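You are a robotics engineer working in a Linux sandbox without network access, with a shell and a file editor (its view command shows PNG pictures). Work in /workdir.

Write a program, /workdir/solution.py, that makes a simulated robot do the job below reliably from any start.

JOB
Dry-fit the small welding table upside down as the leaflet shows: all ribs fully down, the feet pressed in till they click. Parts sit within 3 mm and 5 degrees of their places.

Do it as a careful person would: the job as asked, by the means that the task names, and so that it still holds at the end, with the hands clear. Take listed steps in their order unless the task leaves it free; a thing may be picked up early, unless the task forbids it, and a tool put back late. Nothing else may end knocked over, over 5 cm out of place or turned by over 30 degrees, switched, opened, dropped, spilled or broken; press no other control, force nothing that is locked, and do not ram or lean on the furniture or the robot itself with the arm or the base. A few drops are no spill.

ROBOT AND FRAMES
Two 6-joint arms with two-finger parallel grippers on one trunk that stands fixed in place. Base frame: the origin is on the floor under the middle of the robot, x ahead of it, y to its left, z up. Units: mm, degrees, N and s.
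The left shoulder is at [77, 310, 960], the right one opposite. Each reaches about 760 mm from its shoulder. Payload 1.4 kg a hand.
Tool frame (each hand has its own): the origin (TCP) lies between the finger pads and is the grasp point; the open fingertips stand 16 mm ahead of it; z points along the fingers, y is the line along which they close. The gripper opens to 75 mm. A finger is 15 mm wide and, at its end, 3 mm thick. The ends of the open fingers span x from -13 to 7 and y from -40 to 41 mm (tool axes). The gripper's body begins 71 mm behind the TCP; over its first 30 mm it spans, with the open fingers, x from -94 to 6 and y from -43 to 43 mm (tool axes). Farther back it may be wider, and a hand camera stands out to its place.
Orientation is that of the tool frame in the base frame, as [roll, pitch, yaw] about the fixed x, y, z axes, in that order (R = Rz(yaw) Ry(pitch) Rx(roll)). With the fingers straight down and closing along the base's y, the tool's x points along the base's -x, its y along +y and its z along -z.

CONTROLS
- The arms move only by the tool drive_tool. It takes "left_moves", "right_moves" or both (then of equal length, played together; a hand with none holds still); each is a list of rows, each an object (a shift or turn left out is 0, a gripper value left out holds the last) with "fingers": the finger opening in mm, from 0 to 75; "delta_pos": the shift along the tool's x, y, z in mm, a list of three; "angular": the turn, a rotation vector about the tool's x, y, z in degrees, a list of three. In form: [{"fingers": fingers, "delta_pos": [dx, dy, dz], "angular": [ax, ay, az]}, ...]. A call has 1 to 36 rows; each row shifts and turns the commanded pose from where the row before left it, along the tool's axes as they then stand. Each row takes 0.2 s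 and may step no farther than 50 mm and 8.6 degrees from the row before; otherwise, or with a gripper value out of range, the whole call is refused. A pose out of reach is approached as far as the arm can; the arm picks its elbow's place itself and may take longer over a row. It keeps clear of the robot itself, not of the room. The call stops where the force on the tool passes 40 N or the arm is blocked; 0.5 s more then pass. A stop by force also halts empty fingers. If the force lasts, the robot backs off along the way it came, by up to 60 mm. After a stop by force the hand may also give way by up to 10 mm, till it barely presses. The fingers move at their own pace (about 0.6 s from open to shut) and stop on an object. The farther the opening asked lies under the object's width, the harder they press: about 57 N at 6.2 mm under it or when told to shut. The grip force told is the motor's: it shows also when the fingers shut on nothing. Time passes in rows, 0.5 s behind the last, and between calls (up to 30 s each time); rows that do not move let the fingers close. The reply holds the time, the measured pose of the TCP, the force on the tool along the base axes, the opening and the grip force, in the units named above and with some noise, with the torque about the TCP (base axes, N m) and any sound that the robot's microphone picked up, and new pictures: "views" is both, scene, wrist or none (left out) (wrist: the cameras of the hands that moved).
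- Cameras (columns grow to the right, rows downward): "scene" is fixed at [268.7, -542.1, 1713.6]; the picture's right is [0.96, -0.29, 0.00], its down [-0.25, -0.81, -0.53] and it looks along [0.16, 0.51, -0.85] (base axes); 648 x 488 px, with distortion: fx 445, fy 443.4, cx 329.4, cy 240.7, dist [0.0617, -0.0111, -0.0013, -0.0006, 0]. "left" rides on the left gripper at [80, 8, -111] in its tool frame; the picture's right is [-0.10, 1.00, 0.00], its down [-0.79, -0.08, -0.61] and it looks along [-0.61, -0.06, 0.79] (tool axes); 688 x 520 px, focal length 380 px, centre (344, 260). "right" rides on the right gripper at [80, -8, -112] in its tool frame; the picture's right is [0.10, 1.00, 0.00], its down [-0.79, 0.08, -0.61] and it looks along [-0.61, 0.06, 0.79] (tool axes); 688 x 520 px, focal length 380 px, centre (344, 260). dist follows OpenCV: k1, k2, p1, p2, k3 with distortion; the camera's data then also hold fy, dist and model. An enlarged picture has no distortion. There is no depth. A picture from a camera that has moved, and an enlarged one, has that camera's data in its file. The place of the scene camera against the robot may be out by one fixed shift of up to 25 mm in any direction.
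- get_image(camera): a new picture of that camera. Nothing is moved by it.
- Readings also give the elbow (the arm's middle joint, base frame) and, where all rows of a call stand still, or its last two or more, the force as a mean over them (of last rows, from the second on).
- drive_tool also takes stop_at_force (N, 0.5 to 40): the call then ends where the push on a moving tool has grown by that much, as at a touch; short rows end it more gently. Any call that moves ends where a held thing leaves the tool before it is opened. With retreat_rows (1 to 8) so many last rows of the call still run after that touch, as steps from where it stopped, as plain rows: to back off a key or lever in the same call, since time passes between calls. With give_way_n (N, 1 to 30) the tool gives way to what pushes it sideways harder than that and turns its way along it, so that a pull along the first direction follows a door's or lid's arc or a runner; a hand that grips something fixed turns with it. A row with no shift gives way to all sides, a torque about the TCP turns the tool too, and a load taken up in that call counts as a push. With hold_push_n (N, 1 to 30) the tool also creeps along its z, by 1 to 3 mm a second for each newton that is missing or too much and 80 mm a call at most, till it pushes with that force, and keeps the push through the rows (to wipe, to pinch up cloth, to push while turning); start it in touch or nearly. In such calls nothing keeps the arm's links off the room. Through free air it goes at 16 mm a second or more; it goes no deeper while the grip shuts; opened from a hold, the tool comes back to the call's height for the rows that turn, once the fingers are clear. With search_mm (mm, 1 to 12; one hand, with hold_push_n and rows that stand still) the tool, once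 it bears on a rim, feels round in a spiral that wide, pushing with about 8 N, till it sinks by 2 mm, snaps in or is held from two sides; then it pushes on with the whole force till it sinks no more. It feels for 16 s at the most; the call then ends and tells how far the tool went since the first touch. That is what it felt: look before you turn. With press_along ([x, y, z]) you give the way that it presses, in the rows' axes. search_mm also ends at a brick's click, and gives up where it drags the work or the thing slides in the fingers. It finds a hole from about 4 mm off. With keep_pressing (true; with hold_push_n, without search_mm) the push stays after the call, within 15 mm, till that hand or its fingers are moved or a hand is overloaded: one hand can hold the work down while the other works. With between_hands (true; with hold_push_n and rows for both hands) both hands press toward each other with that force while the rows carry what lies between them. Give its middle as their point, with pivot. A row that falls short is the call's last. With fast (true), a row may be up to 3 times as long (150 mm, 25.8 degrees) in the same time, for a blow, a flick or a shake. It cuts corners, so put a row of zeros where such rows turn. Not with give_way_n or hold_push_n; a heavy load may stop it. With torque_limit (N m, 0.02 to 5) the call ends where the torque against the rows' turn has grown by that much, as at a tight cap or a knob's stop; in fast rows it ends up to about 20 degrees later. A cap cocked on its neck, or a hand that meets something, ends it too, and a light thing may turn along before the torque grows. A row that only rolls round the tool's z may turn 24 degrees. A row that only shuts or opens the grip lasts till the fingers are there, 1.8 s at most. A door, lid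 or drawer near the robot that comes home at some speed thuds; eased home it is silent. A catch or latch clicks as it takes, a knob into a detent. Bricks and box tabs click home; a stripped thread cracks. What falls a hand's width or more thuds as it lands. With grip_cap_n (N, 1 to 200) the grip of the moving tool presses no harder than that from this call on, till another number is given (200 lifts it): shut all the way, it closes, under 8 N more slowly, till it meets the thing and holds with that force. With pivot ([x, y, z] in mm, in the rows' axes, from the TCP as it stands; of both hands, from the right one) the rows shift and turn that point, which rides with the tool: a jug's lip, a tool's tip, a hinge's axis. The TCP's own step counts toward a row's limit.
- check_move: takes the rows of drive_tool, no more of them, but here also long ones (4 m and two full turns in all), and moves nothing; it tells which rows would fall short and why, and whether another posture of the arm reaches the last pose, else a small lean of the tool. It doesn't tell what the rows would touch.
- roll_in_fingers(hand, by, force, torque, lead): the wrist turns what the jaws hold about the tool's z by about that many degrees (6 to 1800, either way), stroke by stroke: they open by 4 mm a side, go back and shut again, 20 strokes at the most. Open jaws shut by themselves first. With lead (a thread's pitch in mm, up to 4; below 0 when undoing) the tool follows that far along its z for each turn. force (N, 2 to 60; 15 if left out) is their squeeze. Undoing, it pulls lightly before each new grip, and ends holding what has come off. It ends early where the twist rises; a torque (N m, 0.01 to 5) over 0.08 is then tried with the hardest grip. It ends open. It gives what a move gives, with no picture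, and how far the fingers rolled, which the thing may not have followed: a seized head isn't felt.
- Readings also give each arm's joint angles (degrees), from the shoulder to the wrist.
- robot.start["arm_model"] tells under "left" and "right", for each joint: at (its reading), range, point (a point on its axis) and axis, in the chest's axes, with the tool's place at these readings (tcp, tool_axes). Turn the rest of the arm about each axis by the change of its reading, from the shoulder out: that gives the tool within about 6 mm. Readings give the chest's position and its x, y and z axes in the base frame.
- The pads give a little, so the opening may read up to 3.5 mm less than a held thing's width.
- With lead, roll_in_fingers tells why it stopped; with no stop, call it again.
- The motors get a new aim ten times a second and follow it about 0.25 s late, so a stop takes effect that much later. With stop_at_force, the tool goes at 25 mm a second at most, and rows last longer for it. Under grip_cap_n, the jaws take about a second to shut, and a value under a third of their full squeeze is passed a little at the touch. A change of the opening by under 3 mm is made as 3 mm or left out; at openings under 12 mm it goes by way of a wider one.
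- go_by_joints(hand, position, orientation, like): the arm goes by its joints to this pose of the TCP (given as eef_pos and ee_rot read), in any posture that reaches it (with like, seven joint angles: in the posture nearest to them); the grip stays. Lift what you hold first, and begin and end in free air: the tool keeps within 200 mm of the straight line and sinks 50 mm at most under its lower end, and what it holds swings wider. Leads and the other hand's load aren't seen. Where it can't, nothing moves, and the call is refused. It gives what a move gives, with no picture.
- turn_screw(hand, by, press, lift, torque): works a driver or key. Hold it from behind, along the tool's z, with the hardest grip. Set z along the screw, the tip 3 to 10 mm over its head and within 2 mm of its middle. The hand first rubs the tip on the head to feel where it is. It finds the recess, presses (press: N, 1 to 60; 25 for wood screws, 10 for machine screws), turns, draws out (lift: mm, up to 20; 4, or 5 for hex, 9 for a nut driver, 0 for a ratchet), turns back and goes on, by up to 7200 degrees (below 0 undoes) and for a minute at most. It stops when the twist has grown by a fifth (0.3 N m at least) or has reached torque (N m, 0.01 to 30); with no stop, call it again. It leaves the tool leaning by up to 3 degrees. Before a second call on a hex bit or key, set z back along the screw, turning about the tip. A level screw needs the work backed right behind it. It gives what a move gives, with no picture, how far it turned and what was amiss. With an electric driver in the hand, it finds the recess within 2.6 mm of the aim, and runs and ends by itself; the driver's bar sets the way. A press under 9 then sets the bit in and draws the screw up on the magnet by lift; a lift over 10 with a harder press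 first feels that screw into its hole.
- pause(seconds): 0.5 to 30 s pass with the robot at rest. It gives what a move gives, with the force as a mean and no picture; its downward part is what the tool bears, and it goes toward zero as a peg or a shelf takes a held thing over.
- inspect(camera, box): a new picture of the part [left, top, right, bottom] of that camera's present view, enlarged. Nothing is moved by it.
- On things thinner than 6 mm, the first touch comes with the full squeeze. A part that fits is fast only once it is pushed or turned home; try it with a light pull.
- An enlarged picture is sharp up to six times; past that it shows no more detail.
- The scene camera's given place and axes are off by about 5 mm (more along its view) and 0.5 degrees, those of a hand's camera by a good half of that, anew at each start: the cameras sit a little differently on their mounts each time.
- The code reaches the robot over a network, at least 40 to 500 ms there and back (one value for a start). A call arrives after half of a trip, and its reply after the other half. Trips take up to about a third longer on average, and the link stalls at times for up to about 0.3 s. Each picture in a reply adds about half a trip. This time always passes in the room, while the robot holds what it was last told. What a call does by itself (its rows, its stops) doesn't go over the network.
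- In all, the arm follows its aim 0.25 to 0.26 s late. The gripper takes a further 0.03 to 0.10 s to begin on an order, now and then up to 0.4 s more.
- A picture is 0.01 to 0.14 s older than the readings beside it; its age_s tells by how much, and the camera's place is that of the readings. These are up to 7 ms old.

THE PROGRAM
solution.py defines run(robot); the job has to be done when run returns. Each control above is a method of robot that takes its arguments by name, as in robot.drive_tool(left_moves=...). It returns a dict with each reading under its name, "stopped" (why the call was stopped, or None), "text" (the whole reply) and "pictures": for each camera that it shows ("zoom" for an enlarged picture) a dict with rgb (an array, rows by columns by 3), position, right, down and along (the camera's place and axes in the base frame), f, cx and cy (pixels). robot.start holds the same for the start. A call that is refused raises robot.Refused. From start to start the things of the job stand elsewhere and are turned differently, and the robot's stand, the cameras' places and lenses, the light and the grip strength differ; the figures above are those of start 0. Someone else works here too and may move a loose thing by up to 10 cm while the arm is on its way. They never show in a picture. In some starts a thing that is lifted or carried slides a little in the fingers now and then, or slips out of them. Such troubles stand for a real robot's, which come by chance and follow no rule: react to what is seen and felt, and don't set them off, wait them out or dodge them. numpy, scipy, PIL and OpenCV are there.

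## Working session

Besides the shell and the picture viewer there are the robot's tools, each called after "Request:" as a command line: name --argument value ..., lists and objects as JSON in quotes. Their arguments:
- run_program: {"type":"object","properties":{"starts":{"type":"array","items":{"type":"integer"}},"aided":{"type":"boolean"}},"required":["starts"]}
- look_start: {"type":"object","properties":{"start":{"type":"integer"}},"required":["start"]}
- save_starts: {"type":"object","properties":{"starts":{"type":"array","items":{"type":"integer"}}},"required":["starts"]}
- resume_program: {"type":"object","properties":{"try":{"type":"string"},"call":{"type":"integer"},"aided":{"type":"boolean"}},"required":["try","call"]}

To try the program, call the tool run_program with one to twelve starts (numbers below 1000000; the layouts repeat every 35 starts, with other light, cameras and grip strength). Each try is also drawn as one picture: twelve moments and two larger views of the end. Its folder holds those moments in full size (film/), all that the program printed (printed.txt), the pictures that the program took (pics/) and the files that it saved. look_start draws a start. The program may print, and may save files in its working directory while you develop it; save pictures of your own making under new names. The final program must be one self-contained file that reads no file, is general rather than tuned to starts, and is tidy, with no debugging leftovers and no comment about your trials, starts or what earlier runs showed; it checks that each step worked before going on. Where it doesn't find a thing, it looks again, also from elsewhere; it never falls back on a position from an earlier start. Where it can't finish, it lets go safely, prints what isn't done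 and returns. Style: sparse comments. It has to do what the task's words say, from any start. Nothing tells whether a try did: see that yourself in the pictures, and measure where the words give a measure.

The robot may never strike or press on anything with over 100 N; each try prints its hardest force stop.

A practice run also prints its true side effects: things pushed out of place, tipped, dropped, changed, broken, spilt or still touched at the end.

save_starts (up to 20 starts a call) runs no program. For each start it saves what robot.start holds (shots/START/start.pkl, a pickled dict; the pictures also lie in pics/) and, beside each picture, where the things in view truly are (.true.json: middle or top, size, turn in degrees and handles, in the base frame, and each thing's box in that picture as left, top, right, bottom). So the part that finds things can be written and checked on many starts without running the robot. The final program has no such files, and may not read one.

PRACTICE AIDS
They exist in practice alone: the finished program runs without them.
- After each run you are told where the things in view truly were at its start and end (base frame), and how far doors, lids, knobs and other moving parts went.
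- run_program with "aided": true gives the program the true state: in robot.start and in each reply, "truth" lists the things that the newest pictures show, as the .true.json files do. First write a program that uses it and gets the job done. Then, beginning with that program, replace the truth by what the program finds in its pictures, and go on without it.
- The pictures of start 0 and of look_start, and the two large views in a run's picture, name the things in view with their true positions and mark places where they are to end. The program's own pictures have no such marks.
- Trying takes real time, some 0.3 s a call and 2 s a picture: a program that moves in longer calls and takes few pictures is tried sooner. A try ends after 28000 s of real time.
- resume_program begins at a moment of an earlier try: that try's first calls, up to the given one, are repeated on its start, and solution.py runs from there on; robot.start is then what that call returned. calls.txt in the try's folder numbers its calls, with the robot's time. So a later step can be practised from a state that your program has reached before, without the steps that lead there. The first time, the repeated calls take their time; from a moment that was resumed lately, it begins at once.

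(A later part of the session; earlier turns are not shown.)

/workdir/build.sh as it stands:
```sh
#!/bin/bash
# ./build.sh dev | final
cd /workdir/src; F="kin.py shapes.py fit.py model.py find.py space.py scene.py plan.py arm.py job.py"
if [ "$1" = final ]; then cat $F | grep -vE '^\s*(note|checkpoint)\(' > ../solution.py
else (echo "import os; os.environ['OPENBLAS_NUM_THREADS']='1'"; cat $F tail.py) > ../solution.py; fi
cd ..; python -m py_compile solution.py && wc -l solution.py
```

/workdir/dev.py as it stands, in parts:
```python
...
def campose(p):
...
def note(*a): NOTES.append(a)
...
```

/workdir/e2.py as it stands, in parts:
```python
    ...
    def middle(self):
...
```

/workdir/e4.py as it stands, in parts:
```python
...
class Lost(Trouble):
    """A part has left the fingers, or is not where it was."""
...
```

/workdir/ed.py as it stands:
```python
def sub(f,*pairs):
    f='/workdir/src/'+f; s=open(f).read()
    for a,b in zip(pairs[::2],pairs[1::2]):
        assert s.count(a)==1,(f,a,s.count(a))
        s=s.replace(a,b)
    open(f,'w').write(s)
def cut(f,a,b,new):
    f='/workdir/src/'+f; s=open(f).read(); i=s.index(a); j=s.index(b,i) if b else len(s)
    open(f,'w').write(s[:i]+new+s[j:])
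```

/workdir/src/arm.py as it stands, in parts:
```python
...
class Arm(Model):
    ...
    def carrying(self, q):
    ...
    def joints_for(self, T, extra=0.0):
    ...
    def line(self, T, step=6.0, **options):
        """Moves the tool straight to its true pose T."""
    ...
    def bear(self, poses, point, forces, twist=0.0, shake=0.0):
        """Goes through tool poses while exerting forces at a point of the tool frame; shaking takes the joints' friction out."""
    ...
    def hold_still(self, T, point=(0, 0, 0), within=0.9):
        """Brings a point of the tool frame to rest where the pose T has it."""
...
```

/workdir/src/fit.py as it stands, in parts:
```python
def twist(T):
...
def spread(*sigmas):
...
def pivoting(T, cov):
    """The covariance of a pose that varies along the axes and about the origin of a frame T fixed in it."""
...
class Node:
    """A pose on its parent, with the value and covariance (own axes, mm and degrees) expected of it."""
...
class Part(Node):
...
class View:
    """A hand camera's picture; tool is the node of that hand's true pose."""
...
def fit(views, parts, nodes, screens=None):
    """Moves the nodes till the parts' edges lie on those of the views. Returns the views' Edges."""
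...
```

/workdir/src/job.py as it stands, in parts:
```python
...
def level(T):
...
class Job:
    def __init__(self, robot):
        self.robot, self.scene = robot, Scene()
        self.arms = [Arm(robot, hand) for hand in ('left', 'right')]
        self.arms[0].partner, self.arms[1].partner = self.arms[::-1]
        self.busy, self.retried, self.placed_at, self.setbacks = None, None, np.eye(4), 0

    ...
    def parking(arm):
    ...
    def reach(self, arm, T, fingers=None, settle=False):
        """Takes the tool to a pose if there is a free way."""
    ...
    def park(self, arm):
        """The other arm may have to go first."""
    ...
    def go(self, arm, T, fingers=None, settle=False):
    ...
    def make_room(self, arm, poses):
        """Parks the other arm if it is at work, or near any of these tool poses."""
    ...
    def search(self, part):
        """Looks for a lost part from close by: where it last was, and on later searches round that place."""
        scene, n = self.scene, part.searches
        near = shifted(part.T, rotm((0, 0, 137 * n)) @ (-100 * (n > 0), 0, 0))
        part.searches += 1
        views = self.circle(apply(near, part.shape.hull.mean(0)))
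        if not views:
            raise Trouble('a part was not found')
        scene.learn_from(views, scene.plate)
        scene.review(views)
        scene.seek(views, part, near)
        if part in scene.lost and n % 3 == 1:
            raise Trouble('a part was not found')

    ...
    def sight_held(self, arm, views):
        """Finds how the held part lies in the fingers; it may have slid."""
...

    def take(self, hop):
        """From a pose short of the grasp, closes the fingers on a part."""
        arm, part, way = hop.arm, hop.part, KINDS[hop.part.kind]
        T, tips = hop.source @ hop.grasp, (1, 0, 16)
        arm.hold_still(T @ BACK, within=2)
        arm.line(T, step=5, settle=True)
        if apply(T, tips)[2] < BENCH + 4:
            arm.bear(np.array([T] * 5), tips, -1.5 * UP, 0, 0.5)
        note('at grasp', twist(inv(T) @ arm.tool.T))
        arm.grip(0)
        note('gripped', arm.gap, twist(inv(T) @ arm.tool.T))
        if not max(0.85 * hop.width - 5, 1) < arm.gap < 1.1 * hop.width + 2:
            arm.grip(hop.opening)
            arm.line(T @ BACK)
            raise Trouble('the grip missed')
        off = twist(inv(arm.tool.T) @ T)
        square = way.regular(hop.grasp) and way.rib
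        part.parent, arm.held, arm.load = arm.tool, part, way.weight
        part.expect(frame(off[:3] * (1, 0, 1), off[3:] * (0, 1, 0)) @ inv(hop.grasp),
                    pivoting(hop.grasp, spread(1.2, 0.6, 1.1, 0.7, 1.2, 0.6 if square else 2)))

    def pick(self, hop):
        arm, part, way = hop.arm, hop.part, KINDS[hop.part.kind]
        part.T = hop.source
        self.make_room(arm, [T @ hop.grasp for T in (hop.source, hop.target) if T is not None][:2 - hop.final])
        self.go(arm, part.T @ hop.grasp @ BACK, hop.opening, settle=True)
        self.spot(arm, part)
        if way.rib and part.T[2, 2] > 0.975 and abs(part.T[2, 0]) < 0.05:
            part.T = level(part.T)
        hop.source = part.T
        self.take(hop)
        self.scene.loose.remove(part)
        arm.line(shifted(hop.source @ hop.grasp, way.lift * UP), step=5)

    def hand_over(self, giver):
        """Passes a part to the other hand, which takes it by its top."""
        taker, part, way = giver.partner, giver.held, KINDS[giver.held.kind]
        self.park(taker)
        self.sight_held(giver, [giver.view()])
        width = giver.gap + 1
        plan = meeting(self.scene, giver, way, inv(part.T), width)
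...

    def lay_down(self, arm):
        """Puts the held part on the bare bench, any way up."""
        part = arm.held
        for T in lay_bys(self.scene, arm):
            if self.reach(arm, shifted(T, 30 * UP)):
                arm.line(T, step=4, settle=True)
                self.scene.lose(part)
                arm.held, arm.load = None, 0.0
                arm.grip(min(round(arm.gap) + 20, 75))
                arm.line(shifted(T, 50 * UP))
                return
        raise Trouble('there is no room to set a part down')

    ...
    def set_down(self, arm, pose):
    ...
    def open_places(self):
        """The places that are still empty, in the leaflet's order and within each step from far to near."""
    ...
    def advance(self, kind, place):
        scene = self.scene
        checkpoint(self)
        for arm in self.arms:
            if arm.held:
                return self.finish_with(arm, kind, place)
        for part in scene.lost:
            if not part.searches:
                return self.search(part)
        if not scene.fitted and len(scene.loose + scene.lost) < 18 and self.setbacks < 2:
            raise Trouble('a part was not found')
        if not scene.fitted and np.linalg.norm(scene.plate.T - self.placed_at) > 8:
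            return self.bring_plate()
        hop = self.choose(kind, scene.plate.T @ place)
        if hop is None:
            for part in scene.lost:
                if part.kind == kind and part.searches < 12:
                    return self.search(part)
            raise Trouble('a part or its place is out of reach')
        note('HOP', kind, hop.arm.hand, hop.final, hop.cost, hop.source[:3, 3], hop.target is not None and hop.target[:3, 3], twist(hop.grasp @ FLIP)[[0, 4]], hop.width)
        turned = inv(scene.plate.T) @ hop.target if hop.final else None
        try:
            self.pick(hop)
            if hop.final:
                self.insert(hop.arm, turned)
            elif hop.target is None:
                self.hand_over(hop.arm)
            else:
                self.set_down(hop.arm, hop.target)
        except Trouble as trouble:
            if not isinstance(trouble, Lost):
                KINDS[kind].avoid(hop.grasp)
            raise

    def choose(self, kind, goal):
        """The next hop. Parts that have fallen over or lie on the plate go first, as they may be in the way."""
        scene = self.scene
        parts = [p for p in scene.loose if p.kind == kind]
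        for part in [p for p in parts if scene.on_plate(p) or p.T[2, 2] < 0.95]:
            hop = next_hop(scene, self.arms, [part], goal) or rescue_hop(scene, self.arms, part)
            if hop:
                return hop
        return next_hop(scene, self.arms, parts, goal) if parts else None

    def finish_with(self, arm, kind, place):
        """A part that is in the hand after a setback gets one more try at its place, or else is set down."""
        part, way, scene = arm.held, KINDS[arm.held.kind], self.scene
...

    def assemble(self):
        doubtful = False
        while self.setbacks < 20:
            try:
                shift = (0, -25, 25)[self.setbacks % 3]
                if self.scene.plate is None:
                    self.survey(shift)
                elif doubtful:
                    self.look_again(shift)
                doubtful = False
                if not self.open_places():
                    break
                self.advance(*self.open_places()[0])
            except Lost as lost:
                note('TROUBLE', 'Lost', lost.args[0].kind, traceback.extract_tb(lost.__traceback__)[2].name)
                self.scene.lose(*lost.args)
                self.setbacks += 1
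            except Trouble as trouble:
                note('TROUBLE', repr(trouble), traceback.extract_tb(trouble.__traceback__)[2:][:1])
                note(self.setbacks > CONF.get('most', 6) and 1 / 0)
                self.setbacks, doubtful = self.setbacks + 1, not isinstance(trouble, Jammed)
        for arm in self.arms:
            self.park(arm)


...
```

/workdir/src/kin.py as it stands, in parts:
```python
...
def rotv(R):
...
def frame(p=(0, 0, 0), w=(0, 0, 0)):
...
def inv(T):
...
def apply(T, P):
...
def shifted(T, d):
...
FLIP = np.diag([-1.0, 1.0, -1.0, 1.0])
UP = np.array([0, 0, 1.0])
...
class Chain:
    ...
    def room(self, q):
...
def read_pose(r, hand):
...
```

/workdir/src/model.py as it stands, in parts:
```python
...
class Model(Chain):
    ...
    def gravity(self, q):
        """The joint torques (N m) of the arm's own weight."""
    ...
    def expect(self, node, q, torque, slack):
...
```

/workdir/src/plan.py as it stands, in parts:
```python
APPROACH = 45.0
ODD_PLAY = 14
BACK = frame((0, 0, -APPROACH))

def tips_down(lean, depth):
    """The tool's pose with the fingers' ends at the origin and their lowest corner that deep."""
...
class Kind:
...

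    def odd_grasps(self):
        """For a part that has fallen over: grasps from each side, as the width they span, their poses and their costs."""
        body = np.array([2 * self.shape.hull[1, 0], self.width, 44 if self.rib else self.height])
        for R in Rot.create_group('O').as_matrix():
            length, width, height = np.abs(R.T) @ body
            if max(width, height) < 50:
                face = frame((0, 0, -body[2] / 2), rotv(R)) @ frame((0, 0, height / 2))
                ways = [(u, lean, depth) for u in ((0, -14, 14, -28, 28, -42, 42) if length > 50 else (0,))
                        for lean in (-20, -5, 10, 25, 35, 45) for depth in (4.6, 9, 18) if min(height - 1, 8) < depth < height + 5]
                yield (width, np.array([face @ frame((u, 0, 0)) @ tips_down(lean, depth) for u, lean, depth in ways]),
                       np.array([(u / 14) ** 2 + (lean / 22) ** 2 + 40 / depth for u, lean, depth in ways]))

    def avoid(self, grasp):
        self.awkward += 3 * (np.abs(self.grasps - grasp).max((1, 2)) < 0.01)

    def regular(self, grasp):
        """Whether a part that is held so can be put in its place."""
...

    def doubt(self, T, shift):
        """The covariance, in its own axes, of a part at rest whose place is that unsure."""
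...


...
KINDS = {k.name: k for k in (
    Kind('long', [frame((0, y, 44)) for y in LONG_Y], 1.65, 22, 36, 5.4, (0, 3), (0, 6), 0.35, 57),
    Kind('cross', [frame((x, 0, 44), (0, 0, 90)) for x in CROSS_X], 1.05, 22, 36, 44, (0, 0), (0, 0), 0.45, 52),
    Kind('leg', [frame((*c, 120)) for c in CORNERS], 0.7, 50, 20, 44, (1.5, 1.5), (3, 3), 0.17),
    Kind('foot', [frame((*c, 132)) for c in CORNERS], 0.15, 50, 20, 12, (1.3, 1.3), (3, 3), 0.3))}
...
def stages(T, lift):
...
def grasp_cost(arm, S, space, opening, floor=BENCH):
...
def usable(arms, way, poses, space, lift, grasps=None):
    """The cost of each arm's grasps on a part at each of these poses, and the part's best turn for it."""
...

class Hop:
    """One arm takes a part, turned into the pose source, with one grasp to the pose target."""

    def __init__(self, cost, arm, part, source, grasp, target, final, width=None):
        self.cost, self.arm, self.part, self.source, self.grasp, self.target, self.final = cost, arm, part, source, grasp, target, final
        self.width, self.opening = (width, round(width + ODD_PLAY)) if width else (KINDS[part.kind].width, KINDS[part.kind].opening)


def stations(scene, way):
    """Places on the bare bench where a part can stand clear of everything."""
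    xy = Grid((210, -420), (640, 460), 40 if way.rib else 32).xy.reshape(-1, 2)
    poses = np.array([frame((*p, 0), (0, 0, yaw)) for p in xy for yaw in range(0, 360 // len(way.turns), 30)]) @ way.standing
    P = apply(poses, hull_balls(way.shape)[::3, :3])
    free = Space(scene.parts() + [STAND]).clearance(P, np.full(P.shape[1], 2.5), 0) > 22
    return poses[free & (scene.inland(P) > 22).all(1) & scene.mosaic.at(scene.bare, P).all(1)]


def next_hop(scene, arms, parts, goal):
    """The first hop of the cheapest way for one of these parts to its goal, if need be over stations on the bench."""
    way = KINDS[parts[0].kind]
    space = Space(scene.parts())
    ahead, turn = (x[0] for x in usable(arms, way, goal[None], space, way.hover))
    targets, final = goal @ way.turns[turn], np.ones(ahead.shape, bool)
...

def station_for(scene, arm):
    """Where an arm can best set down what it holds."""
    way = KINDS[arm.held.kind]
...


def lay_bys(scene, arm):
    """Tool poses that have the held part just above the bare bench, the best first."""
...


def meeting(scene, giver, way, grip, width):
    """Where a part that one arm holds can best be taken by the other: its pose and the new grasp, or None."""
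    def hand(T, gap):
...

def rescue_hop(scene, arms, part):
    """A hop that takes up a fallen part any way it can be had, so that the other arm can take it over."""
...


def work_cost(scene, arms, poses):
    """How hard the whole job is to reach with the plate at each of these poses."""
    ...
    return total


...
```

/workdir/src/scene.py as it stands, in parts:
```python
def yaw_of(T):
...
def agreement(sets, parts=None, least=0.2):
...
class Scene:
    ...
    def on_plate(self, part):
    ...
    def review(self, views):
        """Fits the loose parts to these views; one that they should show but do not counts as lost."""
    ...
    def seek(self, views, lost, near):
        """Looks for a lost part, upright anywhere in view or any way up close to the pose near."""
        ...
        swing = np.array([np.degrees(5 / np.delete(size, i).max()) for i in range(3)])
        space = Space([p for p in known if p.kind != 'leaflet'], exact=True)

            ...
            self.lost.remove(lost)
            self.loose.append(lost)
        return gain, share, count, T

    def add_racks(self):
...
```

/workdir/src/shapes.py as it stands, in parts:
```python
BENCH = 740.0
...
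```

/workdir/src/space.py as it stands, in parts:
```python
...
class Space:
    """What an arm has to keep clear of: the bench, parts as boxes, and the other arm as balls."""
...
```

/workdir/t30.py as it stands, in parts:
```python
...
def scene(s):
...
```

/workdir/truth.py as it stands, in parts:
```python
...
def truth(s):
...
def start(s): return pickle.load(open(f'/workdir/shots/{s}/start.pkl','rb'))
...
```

```bash
cd /workdir && python - <<'E'
from t30 import *
for s in (6,7):
    S,A=scene(s); t=truth(s); print(s,[(c.round().tolist(),y) for c,y in t['leg']],[(c.round().tolist(),y) for c,y in t['foot']]); print([(p.kind,p.middle.round().tolist(),round(yaw_of(p.T))) for p in S.loose if p.kind in('leg','foot')]); print(S.fixed[0].T.round(2))
E
(python t30.py 0 1 2 3 4 5 6 7 8 9 10 11 12 13 14 15 17 > a.txt & python t30.py $(seq 18 34) > b.txt; wait); cat a.txt b.txt
```

```text
6 [([399.0, 98.0, 800.0], -36.0), ([533.0, 371.0, 800.0], -53.0), ([502.0, 558.0, 800.0], -23.0), ([790.0, 236.0, 800.0], -150.0)] [([510.0, -487.0, 752.0], -57.0)]
[('leg', [539.0, 359.0, 801.0], 35), ('leg', [397.0, 91.0, 800.0], 52), ('leg', [514.0, 546.0, 801.0], 66), ('leg', [791.0, 214.0, 801.0], 28), ('foot', [408.0, -338.0, 752.0], 53), ('foot', [404.0, -172.0, 753.0], 26), ('foot', [490.0, -497.0, 752.0], 32), ('foot', [408.0, -475.0, 752.0], 73)]
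[[  0.5    0.09  -0.86 816.16]
 [ -0.03   1.     0.09 -24.49]
 [  0.86  -0.02   0.5  744.66]
 [  0.     0.     0.     1.  ]]
7 [([520.0, 476.0, 800.0], 11.0), ([373.0, 182.0, 800.0], 168.0), ([428.0, 490.0, 800.0], 6.0), ([656.0, 88.0, 800.0], 12.0)] [([272.0, 23.0, 752.0], -41.0)]
[('leg', [513.0, 478.0, 800.0], 12), ('leg', [650.0, 92.0, 800.0], 13), ('leg', [422.0, 491.0, 799.0], 7), ('leg', [369.0, 184.0, 801.0], 78), ('foot', [388.0, -477.0, 751.0], 83), ('foot', [285.0, -94.0, 751.0], 45), ('foot', [267.0, 23.0, 752.0], 51), ('foot', [358.0, -310.0, 752.0], 48)]
[[  0.49  -0.04  -0.87 686.53]
 [  0.02   1.    -0.04  13.24]
 [  0.87   0.     0.49 745.62]
 [  0.     0.     0.     1.  ]]
0: [274. 130. 133.] r [-60. -30.] -30 [] | l4 l4 l6 l7 | r6 r5 | r14 r8 r5 r5 | l8 l16 l3 l5 | r13 r7 r5 r5  1+1s
1: [101.  95. 101.] | l13 l9 l4 l4 | r4 r4 | r16 r8 r3 r3 | r6 l9 r5 l3 | r7 r10 r4 l18  1+1s
2: [96. 96. 96.] | l5 l6 l10 l13 | r4 r4 | r8 r6 r3 r3 | r12 r18 l4 l7 | r9 r5 r5 r9  1+2s
3: [145.  97. 114.] r [-40. -30.] -30 [] | l4 l4 l4 l5 | r4 r4 | r6 r5 r4 r4 | l8 l12 l3 l5 | r9 r6 r6 XX  1+1s
4: [452. 123. 127.] r [-120.   30.] 0 [] | l4 l4 l6 l7 | r4 r3 | r6 r5 r3 r3 | l7 r12 l16 lr3 | r8 r6 r7 r8  1+1s
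5: [666. 166. 171.] l [-120.  -30.] -45 [] | l4 l4 l6 l7 | r6 r6 | r11 r8 r6 r6 | l8 l15 l20 lr3 | l11 r7 r5 r4  1+1s
6: [806. 128. 175.] r [-140.    0.] 0 ['leg', 'foot'] | l10 l7 l20 l15 | r7 r5 | XX XX r4 r9 | l5 l14 l6 XX | r15 r5 r7 r13  1+1s
7: [81. 81. 81.] | l9 l7 l4 l4 | r4 r5 | r4 r4 r7 r10 | r8 l5 l8 l14 | r6 l7 r4 l6  1+1s
8: [210. 109. 112.] l [-80.   0.] -15 [] | l6 l5 l3 l4 | r4 r3 | r7 r5 r3 r11 | r6 l5 l4 l3 | r5 r13 r4 r6  1+1s
9: [95. 94. 95.] | l9 l7 l4 l4 | r4 r5 | r4 r4 r6 r9 | l17 l5 l8 l5 | r6 l6 r5 rl5  1+2s
10: [87. 87. 87.] | l4 l4 l6 l18 | r5 r4 | r11 r7 r4 r4 | l8 r8 l3 l5 | r12 r7 r5 r4  0+1s
11: [134.  99. 106.] r [-100.    0.] 15 [] | l6 l5 l4 l4 | r4 r4 | r4 r5 r6 r9 | l13 l4 l8 l8 | r4 r6 r4 r6  1+1s
12: [509. 113. 139.] l [-160.  -30.] 0 ['foot'] | l5 l4 l5 l3 | r7 r6 | r8 r7 r6 r6 | l3 l10 l5 l12 | r10 r5 r12 XX  1+1s
13: [543. 142. 188.] l [-80.   0.] 30 ['leg'] | l4 l4 l6 l4 | r7 rl5 | r7 r7 rl7 rl5 | l8 l5 l17 l19 | l9 r5 rl4 r10  1+3s
14: [127. 100. 106.] l [-140.    0.] 0 [] | l4 l4 l3 l3 | r4 r4 | r3 r4 r5 r8 | l9 l3 l5 l9 | r4 r10 r3 r5  1+1s
15: [77. 77. 77.] | l3 l4 l5 l7 | r4 r3 | r6 r5 r3 r4 | l6 l12 l3 l6 | r8 r5 r7 l8  0+1s
17: [184. 104. 109.] r [-140.    0.] 0 [] | l6 l4 l3 l3 | r4 r4 | r4 r4 r5 r7 | l12 l4 l6 l6 | r4 r8 r3 r6  1+1s
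18: [448. 105. 109.] r [-100.    0.] 0 [] | l7 l5 l4 l3 | r5 r4 | r11 r7 r4 r4 | r9 l5 l5 l7 | r6 r8 r4 r8  1+1s
19: [445. 105. 129.] r [-100.   60.] 0 ['foot'] | l4 l4 l5 l7 | r4 r4 | r6 r5 r5 r4 | l6 r9 l6 lr3 | r8 r5 r4 XX  1+1s
20: [100.  96. 100.] | l19 l14 l5 l4 | r4 r5 | r4 r4 r6 r8 | r8 l7 l11 l7 | r6 r12 r4 r8  1+1s
21: [404.  97. 105.] r [-80.  30.] -15 [] | l4 l4 l5 l6 | r4 r4 | r6 r6 r5 r5 | l7 l12 l3 l7 | r9 r5 r4 r4  1+1s
22: [253. 114. 118.] r [-80.  60.] -30 [] | l4 l4 l4 l20 | r5 r5 | r7 r6 r6 r6 | l6 r8 l3 lr3 | r9 r5 r5 r4  1+1s
23: [407. 102. 106.] r [-100.   30.] 0 [] | l3 l4 l5 l6 | r4 r4 | r8 r7 r6 r7 | l5 l12 l5 l21 | r9 r5 r4 r4  1+1s
24: [106. 100. 106.] | r14 l12 l6 l6 | r5 r5 | r7 r7 r6 r7 | l7 lr5 l8 l13 | r11 r5 r6 r4  1+1s
25: [67. 67. 67.] | l3 l4 l4 l5 | r5 r4 | r9 r7 r4 r4 | l6 l11 l3 l4 | l10 r6 r5 r4  0+1s
26: [88. 88. 88.] | l9 l6 l4 l8 | r4 r4 | r4 r4 r5 r6 | r8 l5 l9 l4 | r5 r9 r4 rr5  1+2s
27: [109.  98. 109.] | r13 l11 l5 l5 | r5 r4 | r9 r7 r5 r6 | l6 lr5 l6 l13 | l7 r5 r7 r4  1+1s
28: [789. 110. 156.] l [-40.   0.] 15 [] | l12 l9 l5 l5 | r6 r7 | r5 r6 r9 rll5 | r8 l6 l9 l11 | r9 l7 r5 r8  1+1s
29: [93. 93. 93.] | l12 l8 l4 l4 | r5 r6 | r4 r4 r8 r10 | l20 l5 l9 l5 | r7 l7 r4 r8  1+1s
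30: [195. 102. 142.] l [0. 0.] 15 [] | l12 l8 l4 l4 | r6 r7 | r5 r6 r9 rl5 | r10 l5 l9 l8 | r8 l6 r5 l7  1+1s
31: [401.  98. 122.] l [-80.   0.] 0 ['foot'] | l5 l4 l3 l3 | r5 r4 | r10 r7 r4 r5 | l9 l5 l4 l6 | r6 r11 r4 XX  1+1s
32: [106.  97. 106.] | r16 l11 l5 l5 | r4 r4 | r4 r4 r6 r7 | lr5 l6 l11 l4 | r5 l7 r4 r6  1+1s
33: [115. 102. 108.] r [-40.   0.] 30 [] | r9 l7 l4 l4 | r4 r4 | r5 r4 r6 r12 | l5 r11 l3 l7 | r5 r3 r4 r12  0+1s
34: [88. 88. 88.] | l11 l8 l4 l4 | r4 r4 | r7 r6 r4 r4 | l5 l19 l3 l8 | l7 r5 r6 r6  1+1s
```

```bash
cd /workdir && cat > e5.py <<'E'
from ed import *
cut('plan.py','    def odd_grasps(','    def avoid(','''    def odd_grasps(self):
        """Grasps from each side, for a part that has fallen over: the width that they span, their poses and their costs."""
        body = np.array([2 * self.shape.hull[1, 0], self.width, 44 if self.rib else self.height])
        for R in Rot.create_group('O').as_matrix():
            length, width, height = np.abs(R.T) @ body
            if max(width, height) < 50:
                face = frame((0, 0, -body[2] / 2), rotv(R)) @ frame((0, 0, height / 2))
                ways = [(u, lean, depth) for u in ((0, -14, 14, -28, 28, -41, 41) if length > 50 else (0,))
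                        for lean in (-20, -5, 10, 25, 35, 45, 55) for depth in (4.6, 7, 10, 18, 25)
                        if 6 * (min(height, width) > 5) + 3 < depth < height + 6]
                yield (width, np.array([face @ frame((u, 0, 0)) @ tips_down(lean, depth) for u, lean, depth in ways]),
                       np.array([(u / 16) ** 2 + (lean / 22) ** 2 + 50 / min(depth, 18) for u, lean, depth in ways]))

''')
cut('plan.py','    def regular(','    def doubt(','')
cut('plan.py','class Hop:','def stations(','''class Hop:
    """One arm takes a part, turned into the pose source, with one grasp to the pose target.

    With a skew the hand stands that far off the grasp, and the closing fingers move the part.
    """

    def __init__(self, cost, arm, part, source, grasp, target=None, final=False, width=None, skew=np.zeros(6)):
        self.cost, self.arm, self.part, self.source, self.grasp, self.target, self.final = cost, arm, part, source, grasp, target, final
        self.skew, self.width, self.opening = skew, KINDS[part.kind].width, KINDS[part.kind].opening
        if width:
            self.width, self.opening = width, opening_for(width, skew)

    @property
    def tool(self):
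        return self.source @ self.grasp @ frame(self.skew[:3], self.skew[3:])


def opening_for(width, skew=np.zeros(6)):
    return min(round(width + 14 + 2 * abs(skew[1]) + np.linalg.norm(skew[3:]) / 2), 75)


''')
cut('plan.py','def station_for(','def lay_bys(','''def station_for(scene, arm, way, grip):
    """Where an arm can best stand a part that it holds with this grip, or None."""
    poses = stations(scene, way)
    cost, turn = (x.ravel() for x in usable([arm], way, poses, Space(scene.parts()), way.lift, grip[None]))
    if cost.min(initial=np.inf) < 30:
        return poses[cost.argmin()] @ way.turns[turn[cost.argmin()]]


''')
cut('plan.py','def rescue_hop(','def work_cost(','''def rescue_hop(scene, arms, part, rng):
    """A hop that takes up a part any way it can be had, so long as it can be stood up afterwards."""
    way, space, options = KINDS[part.kind], Space(scene.parts([part]), exact=True), []
    for width, grasps, awkward in way.odd_grasps():
        uphill = (part.T @ grasps[0])[2, 1]
        skews = [(np.zeros(6), 0)]
        if not way.rib:
            skews += [(angle * np.eye(6)[axis], angle ** 2 / 20) for axis in (3, 5) for angle in (-28, -16, 16, 28)]
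        elif width > 40 and abs(uphill) > 0.25:
            skews += [(np.eye(6)[1] * np.sign(uphill) * shift, shift) for shift in (8, 12)]
        for skew, extra in skews:
            S = stages(part.T @ grasps @ frame(skew[:3], skew[3:]), way.lift)
            for arm in arms:
                cost = grasp_cost(arm, S, space, opening_for(width, skew), BENCH - 3) + awkward + extra
                cost += grasp_cost(arm, S[:1], space, width + 2, BENCH - 3) / 10 + rng.uniform(0, 2, len(cost))
                options += [Hop(c, arm, part, part.T, g, width=width, skew=skew) for c, g in zip(cost, grasps) if np.isfinite(c)]
    for hop in sorted(options, key=lambda h: h.cost)[:12]:
        if meeting(scene, hop.arm, way, hop.grasp, hop.width) or station_for(scene, hop.arm, way, hop.grasp) is not None:
            return hop


''')
sub('plan.py','ODD_PLAY = 14\n','','width + ODD_PLAY))','opening_for(width)))')
cut('job.py','    def take(','    def lay_down(','''    def take(self, hop):
        """From a pose short of the grasp, closes the fingers on a part."""
        arm, part, way = hop.arm, hop.part, KINDS[hop.part.kind]
        T, tips, askew = hop.tool, (1, 0, 16), hop.skew * (0, 0, 0, 1, 1, 1) / 2
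        arm.hold_still(T @ BACK, within=2)
        arm.line(T, step=5, settle=True)
        if apply(T, tips)[2] < BENCH + 4:
            arm.bear(np.array([T] * 5), tips, -1.5 * UP, 0, 0.5)
        note('at grasp', twist(inv(T) @ arm.tool.T))
        arm.grip(0)
        note('gripped', arm.gap, twist(inv(T) @ arm.tool.T))
        if not max(0.85 * hop.width - 5, 1) < arm.gap < hop.width + 3.5 + np.linalg.norm(askew):
            arm.grip(hop.opening)
            arm.line(T @ BACK)
            raise Lost(part)
        off = twist(inv(arm.tool.T) @ T)
        play = spread(1.2, 0.6, 1.1, 0.7, 1.2, 0.6 if way.rib else 2) + np.outer(askew, askew) + spread(1, 0, 1, 1, 1, 1) * hop.skew.any() * 5
        part.parent, arm.held, arm.load = arm.tool, part, way.weight
        part.expect(frame(off[:3] * (1, 0, 1), off[3:] * (0, 1, 0) - askew[3:]) @ inv(hop.grasp), pivoting(hop.grasp, play))

    def pick(self, hop):
        arm, part, way = hop.arm, hop.part, KINDS[hop.part.kind]
        part.T = hop.source
        self.make_room(arm, [hop.tool] + ([] if hop.final or hop.target is None else [hop.target @ hop.grasp]))
        self.go(arm, hop.tool @ BACK, hop.opening, settle=True)
        self.spot(arm, part)
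        hop.source = level(part.T) if way.rib and part.T[2, 2] > 0.975 and abs(part.T[2, 0]) < 0.05 else part.T
        self.take(hop)
        self.scene.loose.remove(part)
        arm.line(shifted(hop.tool, way.lift * UP), step=5)

    def stand_up(self, arm):
        """Sets the held part down upright, if need be by way of the other hand."""
        part, way = arm.held, KINDS[arm.held.kind]
        self.sight_held(arm, [arm.view()])
        station = station_for(self.scene, arm, way, inv(part.T))
        if station is None and self.hand_over(arm):
            arm = arm.partner
            station = station_for(self.scene, arm, way, inv(part.T))
        if station is None:
            self.lay_down(arm)
        else:
            self.set_down(arm, station)

    def hand_over(self, giver):
        """Passes a part to the other hand, which takes it by its top."""
        taker, part, way = giver.partner, giver.held, KINDS[giver.held.kind]
        self.park(taker)
        pose, grasp = meeting(self.scene, giver, way, inv(part.T), giver.gap + 1) or (None, None)
        if pose is None or not self.reach(giver, pose @ inv(part.T), settle=True):
            return False
        self.sight_held(giver, [giver.view()])
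        if not self.reach(taker, part.world @ grasp @ BACK, way.opening, settle=True):
            return False
        offered = Part(part.kind, part.world, pivoting(frame(part.shape.hull.mean(0)), spread(3, 3, 3, 1, 1, 1)))
        sets = fit([taker.view()], [offered], [offered])
        note('offered', agreement(sets), twist(inv(part.world) @ offered.T), sets)
        try:
            self.take(Hop(0, taker, part, offered.T if agreement(sets)[0] > 0.55 else part.world, grasp))
        except Lost:
            return False
        giver.held, giver.load = None, 0.0
        giver.grip(opening_for(giver.gap))
        giver.line(giver.tool.T @ BACK)
        self.park(giver)
        self.sight_held(taker, [taker.view()])
        return True

''')
sub('job.py','''                return self.finish_with(arm, kind, place)
''','''                return self.stand_up(arm)
''','''                self.hand_over(hop.arm)
''','''                self.stand_up(hop.arm)
''','self.busy, self.retried, self.placed_at, self.setbacks = None, None, np.eye(4), 0','self.busy, self.placed_at, self.setbacks = None, np.eye(4), 0',
'twist(hop.grasp @ FLIP)[[0, 4]], hop.width)','twist(hop.grasp @ FLIP)[[0, 4]], hop.width, hop.skew[[1, 3, 5]])',
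'''        scene.seek(views, part, near)
''','''        if scene.seek(views, part, near):
            scene.review(views)
''','if part in scene.lost and n % 3 == 1:','elif n % 3 == 1:')
cut('job.py','    def choose(','    def assemble(','''    def choose(self, kind, goal):
        """The next hop. Parts that have fallen over or lie on the plate go first, as they may be in the way."""
        scene, rng = self.scene, np.random.default_rng(self.setbacks)
        parts = [p for p in scene.loose if p.kind == kind]
        for group in [[p] for p in parts if scene.on_plate(p) or p.T[2, 2] < 0.95] + [parts] * bool(parts):
            hop = next_hop(scene, self.arms, group, goal)
            for part in group:
                hop = hop or rescue_hop(scene, self.arms, part, rng)
            if hop:
                return hop

''')
sub('scene.py',"space = Space([p for p in known if p.kind != 'leaflet'], exact=True)","space = Space([p for p in known if p.kind not in ('leaflet', 'long', 'cross') or p.parent], exact=True)",
'''            self.loose.append(lost)
        return gain, share, count, T
''','''            self.loose.append(lost)
        return lost in self.loose
''')
E
python e5.py; ./build.sh dev; cat > dry.py <<'E'
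from dev import *
import dev,sys,traceback
from t30 import scene as load_scene
CONF={}
dev.CONF=CONF; dev.traceback=traceback; dev.checkpoint=lambda j:None
class FA(Arm):
    def __init__(s,m,st,job):
        s.__dict__.update(m.__dict__); s.side=1 if s.hand=='left' else -1; s.job=job
        s.mount=inv(read_pose(st,s.hand))@campose(st['pictures'][s.hand]); s.tool,s.held,s.load,s.clicked,s.gap=Node(np.eye(4)),None,0.,False,0
        s.sample=View(st['pictures'][s.hand],s.tool,s.mount,0); s.rows=0
        s.q=s.joints_for(Job.parking(s)); s.tool.T=s.pose(s.q)
    def play(s,qs,extra=0.,fingers=None,nudge=0.,shaken=False):
        if s.room(qs).min()<0: s.job.log.append('LIMIT%.0f'%s.room(qs).min())
        s.q=qs[-1]; s.tool.T=s.pose(s.q,s.gravity(s.q)-s.carrying(s.q)-(np.array(extra)[-1] if np.ndim(extra) else 0)); s.rows+=len(qs)
        if fingers is not None: s.gap=fingers
        s.clicked=True; return True
    def sync(s): pass
    def grip(s,o): s.gap=o or s.job.width-.5
    def view(s,shot=None): return s.sample
class DJ(Job):
    def __init__(j,s,rng=None):
        j.scene,A=load_scene(s); st=start(s); j.log=[]
        if rng is not None:
            C=frame((*rng.normal(size=2)*5,0),(0,0,rng.normal()*1.))
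            for p in j.scene.parts(): p.T=C@p.T
        j.arms=[FA(m,st,j) for m in A]; j.arms[0].partner,j.arms[1].partner=j.arms[::-1]
        j.busy,j.placed_at,j.setbacks=None,np.eye(4),0
    def spot(j,*a): pass
    def sight_plate(j,*a): return True
    sight=sight_held=lambda j,*a,**k:True
    def check(j,*a): pass
    def take(j,hop): j.width=hop.width; Job.take(j,hop)
    def pick(j,hop): j.log.append(hop.arm.hand[0]+('%.0f'%hop.cost if hop.final else '>' if hop.target is not None else 'R%.0f>'%hop.cost)); Job.pick(j,hop)
    def grip_plate(j,arm,grasp,gap): arm.line(j.scene.plate.T@grasp)
    def slide(j,arm,grasp,gap,target):
        j.log.append('slide%s%.0f'%((target-j.scene.plate.T)[:2,3].round(),rotv(inv(j.scene.plate.T)@target)[2])); Job.slide(j,arm,grasp,gap,target)
    def hand_over(j,g): r=Job.hand_over(j,g); j.log.append('H' if r else 'NOH'); return r
    def lay_down(j,arm): j.log.append('LAY'); Job.lay_down(j,arm); p=j.scene.lost.pop(); j.scene.loose.append(p)
    def go_on(j,until=None):
        n=0
        while j.open_places() and n<60 and not(until and until()):
            n+=1
            try: j.advance(*j.open_places()[0])
            except Trouble as t:
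                j.log.append('!!'+str(t)+'@'+'/'.join(f.name for f in traceback.extract_tb(t.__traceback__)[2:])); j.setbacks+=1
                if j.setbacks>3: break
dev.fit=lambda *a,**k:[]; dev.agreement=lambda *a,**k:(0,0)
if __name__=='__main__':
    for s in eval(sys.argv[1]):
        if s==16: continue
        t0=time.time(); j=DJ(s,np.random.default_rng(int(sys.argv[2])+s*100) if len(sys.argv)>2 else None); j.go_on()
        print(s,' '.join(j.log),'rows',sum(a.rows for a in j.arms),'%.0fs'%(time.time()-t0),flush=True)
E
(python dry.py "range(0,18)" > a.txt 2>&1 & python dry.py "range(18,35)" > b.txt 2>&1; wait); cat a.txt b.txt | cut -c1-330
```

```text
2320 solution.py
0 slide[-60. -30.]-30 l4 l4 l6 l7 r6 r5 r14 r8 r5 r5 l8 l16 l3 l5 r13 r7 r5 r5 rows 4469 27s
1 l13 l9 l4 l4 r4 r4 r16 r8 r3 r3 r6 l9 r5 l3 r7 r10 r4 l18 rows 4706 28s
2 l5 l6 l10 l13 r4 r4 r8 r6 r3 r3 r12 r18 l4 l7 r9 r5 r5 r9 rows 4519 30s
3 slide[-40. -30.]-30 l4 l4 l5 l5 r4 r4 r6 r5 r4 r4 l8 l12 l3 l5 r9 r6 r6 lR25> l5 rows 4853 37s
4 slide[-120.   30.]0 l4 l4 l6 l7 r4 r3 r7 r5 r3 r3 l7 r12 l16 l> r3 r8 r6 r7 r8 rows 4893 31s
5 slide[-120.  -30.]-45 l4 l4 l6 l7 r6 r6 r11 r9 r6 r6 l8 l16 l20 l> r3 l11 r7 r5 r4 rows 4771 28s
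6 l> !!no free way@bring_plate/set_down/go !!no free way@stand_up/set_down/go !!no free way@stand_up/set_down/go !!no free way@stand_up/set_down/go rows 81 23s
7 l9 l7 l4 l4 r4 r5 r4 r4 r7 r10 r8 l5 l8 l14 r6 l7 r4 l6 rows 4567 25s
8 slide[-80.   0.]-15 l6 l5 l3 l4 r4 r3 r7 r5 r3 r11 r6 l5 l4 l3 r5 r13 r4 r6 rows 4591 26s
9 l9 l7 l4 l4 r4 r5 r4 r4 r6 r9 l17 l5 l8 l5 r6 l6 r5 r> l5 rows 4829 28s
10 l4 l4 l6 l18 r5 r4 r11 r7 r4 r4 l8 r8 l3 l5 r12 r7 r5 r4 rows 4563 27s
11 slide[-100.    0.]15 l6 l6 l4 l4 r4 r4 r4 r5 r6 r8 l13 l4 l8 l8 r4 r6 r4 r6 rows 4673 27s
12 r> slide[-160.  -30.]0 l5 l4 l3 l3 !!no free way@insert/go l3 !!no free way@insert/go l4 !!no free way@insert/go l4 !!no free way@insert/go rows 1616 28s
13 l> slide[-80.   0.]30 l5 l5 l5 l5 r7 r9 r7 r7 r10 r13 l8 l5 l17 l19 l9 r5 r> l4 r10 rows 5017 33s
14 slide[-140.    0.]0 l5 l5 l4 l4 r4 r4 r3 r4 r5 r8 l9 l3 l5 l9 r4 r10 r3 r5 rows 4688 29s
15 l4 l5 l6 l7 r4 r3 r6 r5 r3 r4 l6 l12 l3 l6 r8 r5 r7 l8 rows 4475 26s
17 slide[-140.    0.]0 l6 l5 l4 l4 r4 r4 r4 r4 r5 r7 l12 l4 l6 l6 r4 r8 r3 r6 rows 4731 31s
18 slide[-100.    0.]0 l7 l5 l4 l3 r5 r4 r11 r7 r4 r4 r9 l5 l5 l7 r6 r9 r4 r8 rows 4673 32s
19 r> slide[-100.   60.]0 l4 l4 l5 l7 r4 r4 r6 r5 r4 r4 l6 r9 l6 l> r3 r8 r5 r4 r4 rows 5014 40s
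20 l19 l14 l5 l4 r4 r5 r4 r4 r6 r8 r8 l7 l11 l7 r6 r12 r4 r8 rows 4612 25s
21 slide[-80.  30.]-15 l4 l4 l5 l6 r4 r4 r6 r6 r5 r5 l7 l12 l3 l7 r9 r5 r4 r4 rows 4519 30s
22 slide[-80.  60.]-30 l4 l4 l4 l20 r5 r5 r7 r6 r6 r6 l6 r8 l3 l> r3 r10 r5 r5 r4 rows 4830 34s
23 slide[-100.   30.]0 l3 l4 l5 l6 r4 r4 r8 r7 r6 r7 l5 l12 l5 l21 r9 r5 r4 r4 rows 4567 27s
24 r14 l12 l6 l6 r5 r5 r7 r7 r6 r7 l7 l> r5 l8 l13 r11 r5 r6 r4 rows 4857 31s
25 l3 l4 l4 l5 r5 r4 r9 r7 r4 r4 l6 l11 l3 l4 l10 r6 r5 r4 rows 4418 25s
26 l9 l6 l4 l8 r4 r4 r4 r4 r5 r6 r8 l5 l9 l4 r5 r9 r4 r> r5 rows 4830 30s
27 r13 l11 l5 l5 r5 r4 r9 r7 r5 r6 l6 l> r5 l6 l13 l7 r5 r7 r4 rows 4813 29s
28 slide[-40.   0.]15 l12 l9 l5 l5 r6 r7 r5 r6 r9 r> l> l5 r8 l6 l9 l11 r9 l7 r5 r8 rows 5127 28s
29 l12 l8 l4 l4 r5 r6 r4 r4 r8 r10 l20 l5 l9 l5 r7 l7 r4 r8 rows 4665 25s
30 slide[0. 0.]15 l12 l8 l4 l4 r6 r7 r5 r6 r9 r> l5 r10 l5 l9 l8 r8 l6 r5 l7 rows 4929 26s
31 r> slide[-80.   0.]0 l5 l4 l3 l3 r5 r4 r10 r7 r4 r5 l9 l5 l4 l6 r6 r11 r4 r5 rows 4801 33s
32 r16 l11 l5 l5 r4 r4 r4 r4 r6 r7 l> r5 l6 l11 l4 r5 l7 r4 r6 rows 4905 29s
33 slide[-40.   0.]30 r9 l7 l4 l4 r4 r4 r5 r4 r6 r12 l6 r11 l3 l7 r5 r3 r5 r12 rows 4801 28s
34 l11 l8 l4 l4 r4 r4 r7 r6 r4 r4 l5 l19 l3 l8 l7 r5 r6 r6 rows 4547 27s
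```

```bash
cd /workdir && cat conf.json && ls && wc -l src/*.py && cat build.sh
```

```text
{"resume":["027_start35/ck/298","027_start43/ck/230","027_start45/ck/523","027_start46/ck/394"],"exp":"/workdir/src/exp_old.py"}
L
S
__pycache__
a.txt
b.txt
build.sh
cal.pkl
chk.py
conf.json
dbg.py
dev.py
dry.py
e1.py
e2.py
e3.py
e4.py
e5.py
e6.py
ed.py
fing.pkl
lag.pkl
ld.py
meas.pkl
mont.py
o1.pkl
o1.txt
o2.pkl
o2.txt
pics
runs
sc
seekA.pkl
seekA.txt
seekB.pkl
seekB.txt
shots
solution.py
src
src_bak_0140
start0
stats.py
t1.py
t10.py
t11.py
t12.py
t13.py
t14.py
t15.py
t16.py
t17.py
t18.py
t19.py
t2.py
t20.py
t21.py
t22.py
t23.py
t24.py
t25.py
t26.py
t27.py
t28.py
t29.py
t3.py
t30.py
t31.py
t32.py
t33.py
t34.py
t35.py
t36.py
t37.py
t38.py
t39.py
t4.py
t40.py
t41.py
t42.py
t43.py
t44.py
t45.py
t46.py
t5.py
t6.py
t7.py
t8.py
t9.py
truth.py
v
   265 src/arm.py
    34 src/exp.py
    34 src/exp_drop.py
    11 src/exp_old.py
   206 src/find.py
   261 src/fit.py
   553 src/job.py
   130 src/kin.py
    87 src/model.py
   307 src/plan.py
   188 src/scene.py
    83 src/shapes.py
   127 src/space.py
   112 src/tail.py
  2398 total
#!/bin/bash
# ./build.sh dev | final
cd /workdir/src; F="kin.py shapes.py fit.py model.py find.py space.py scene.py plan.py arm.py job.py"
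if [ "$1" = final ]; then cat $F | grep -vE '^\s*(note|checkpoint)\(' > ../solution.py
else (echo "import os; os.environ['OPENBLAS_NUM_THREADS']='1'"; cat $F tail.py) > ../solution.py; fi
cd ..; python -m py_compile solution.py && wc -l solution.py
```

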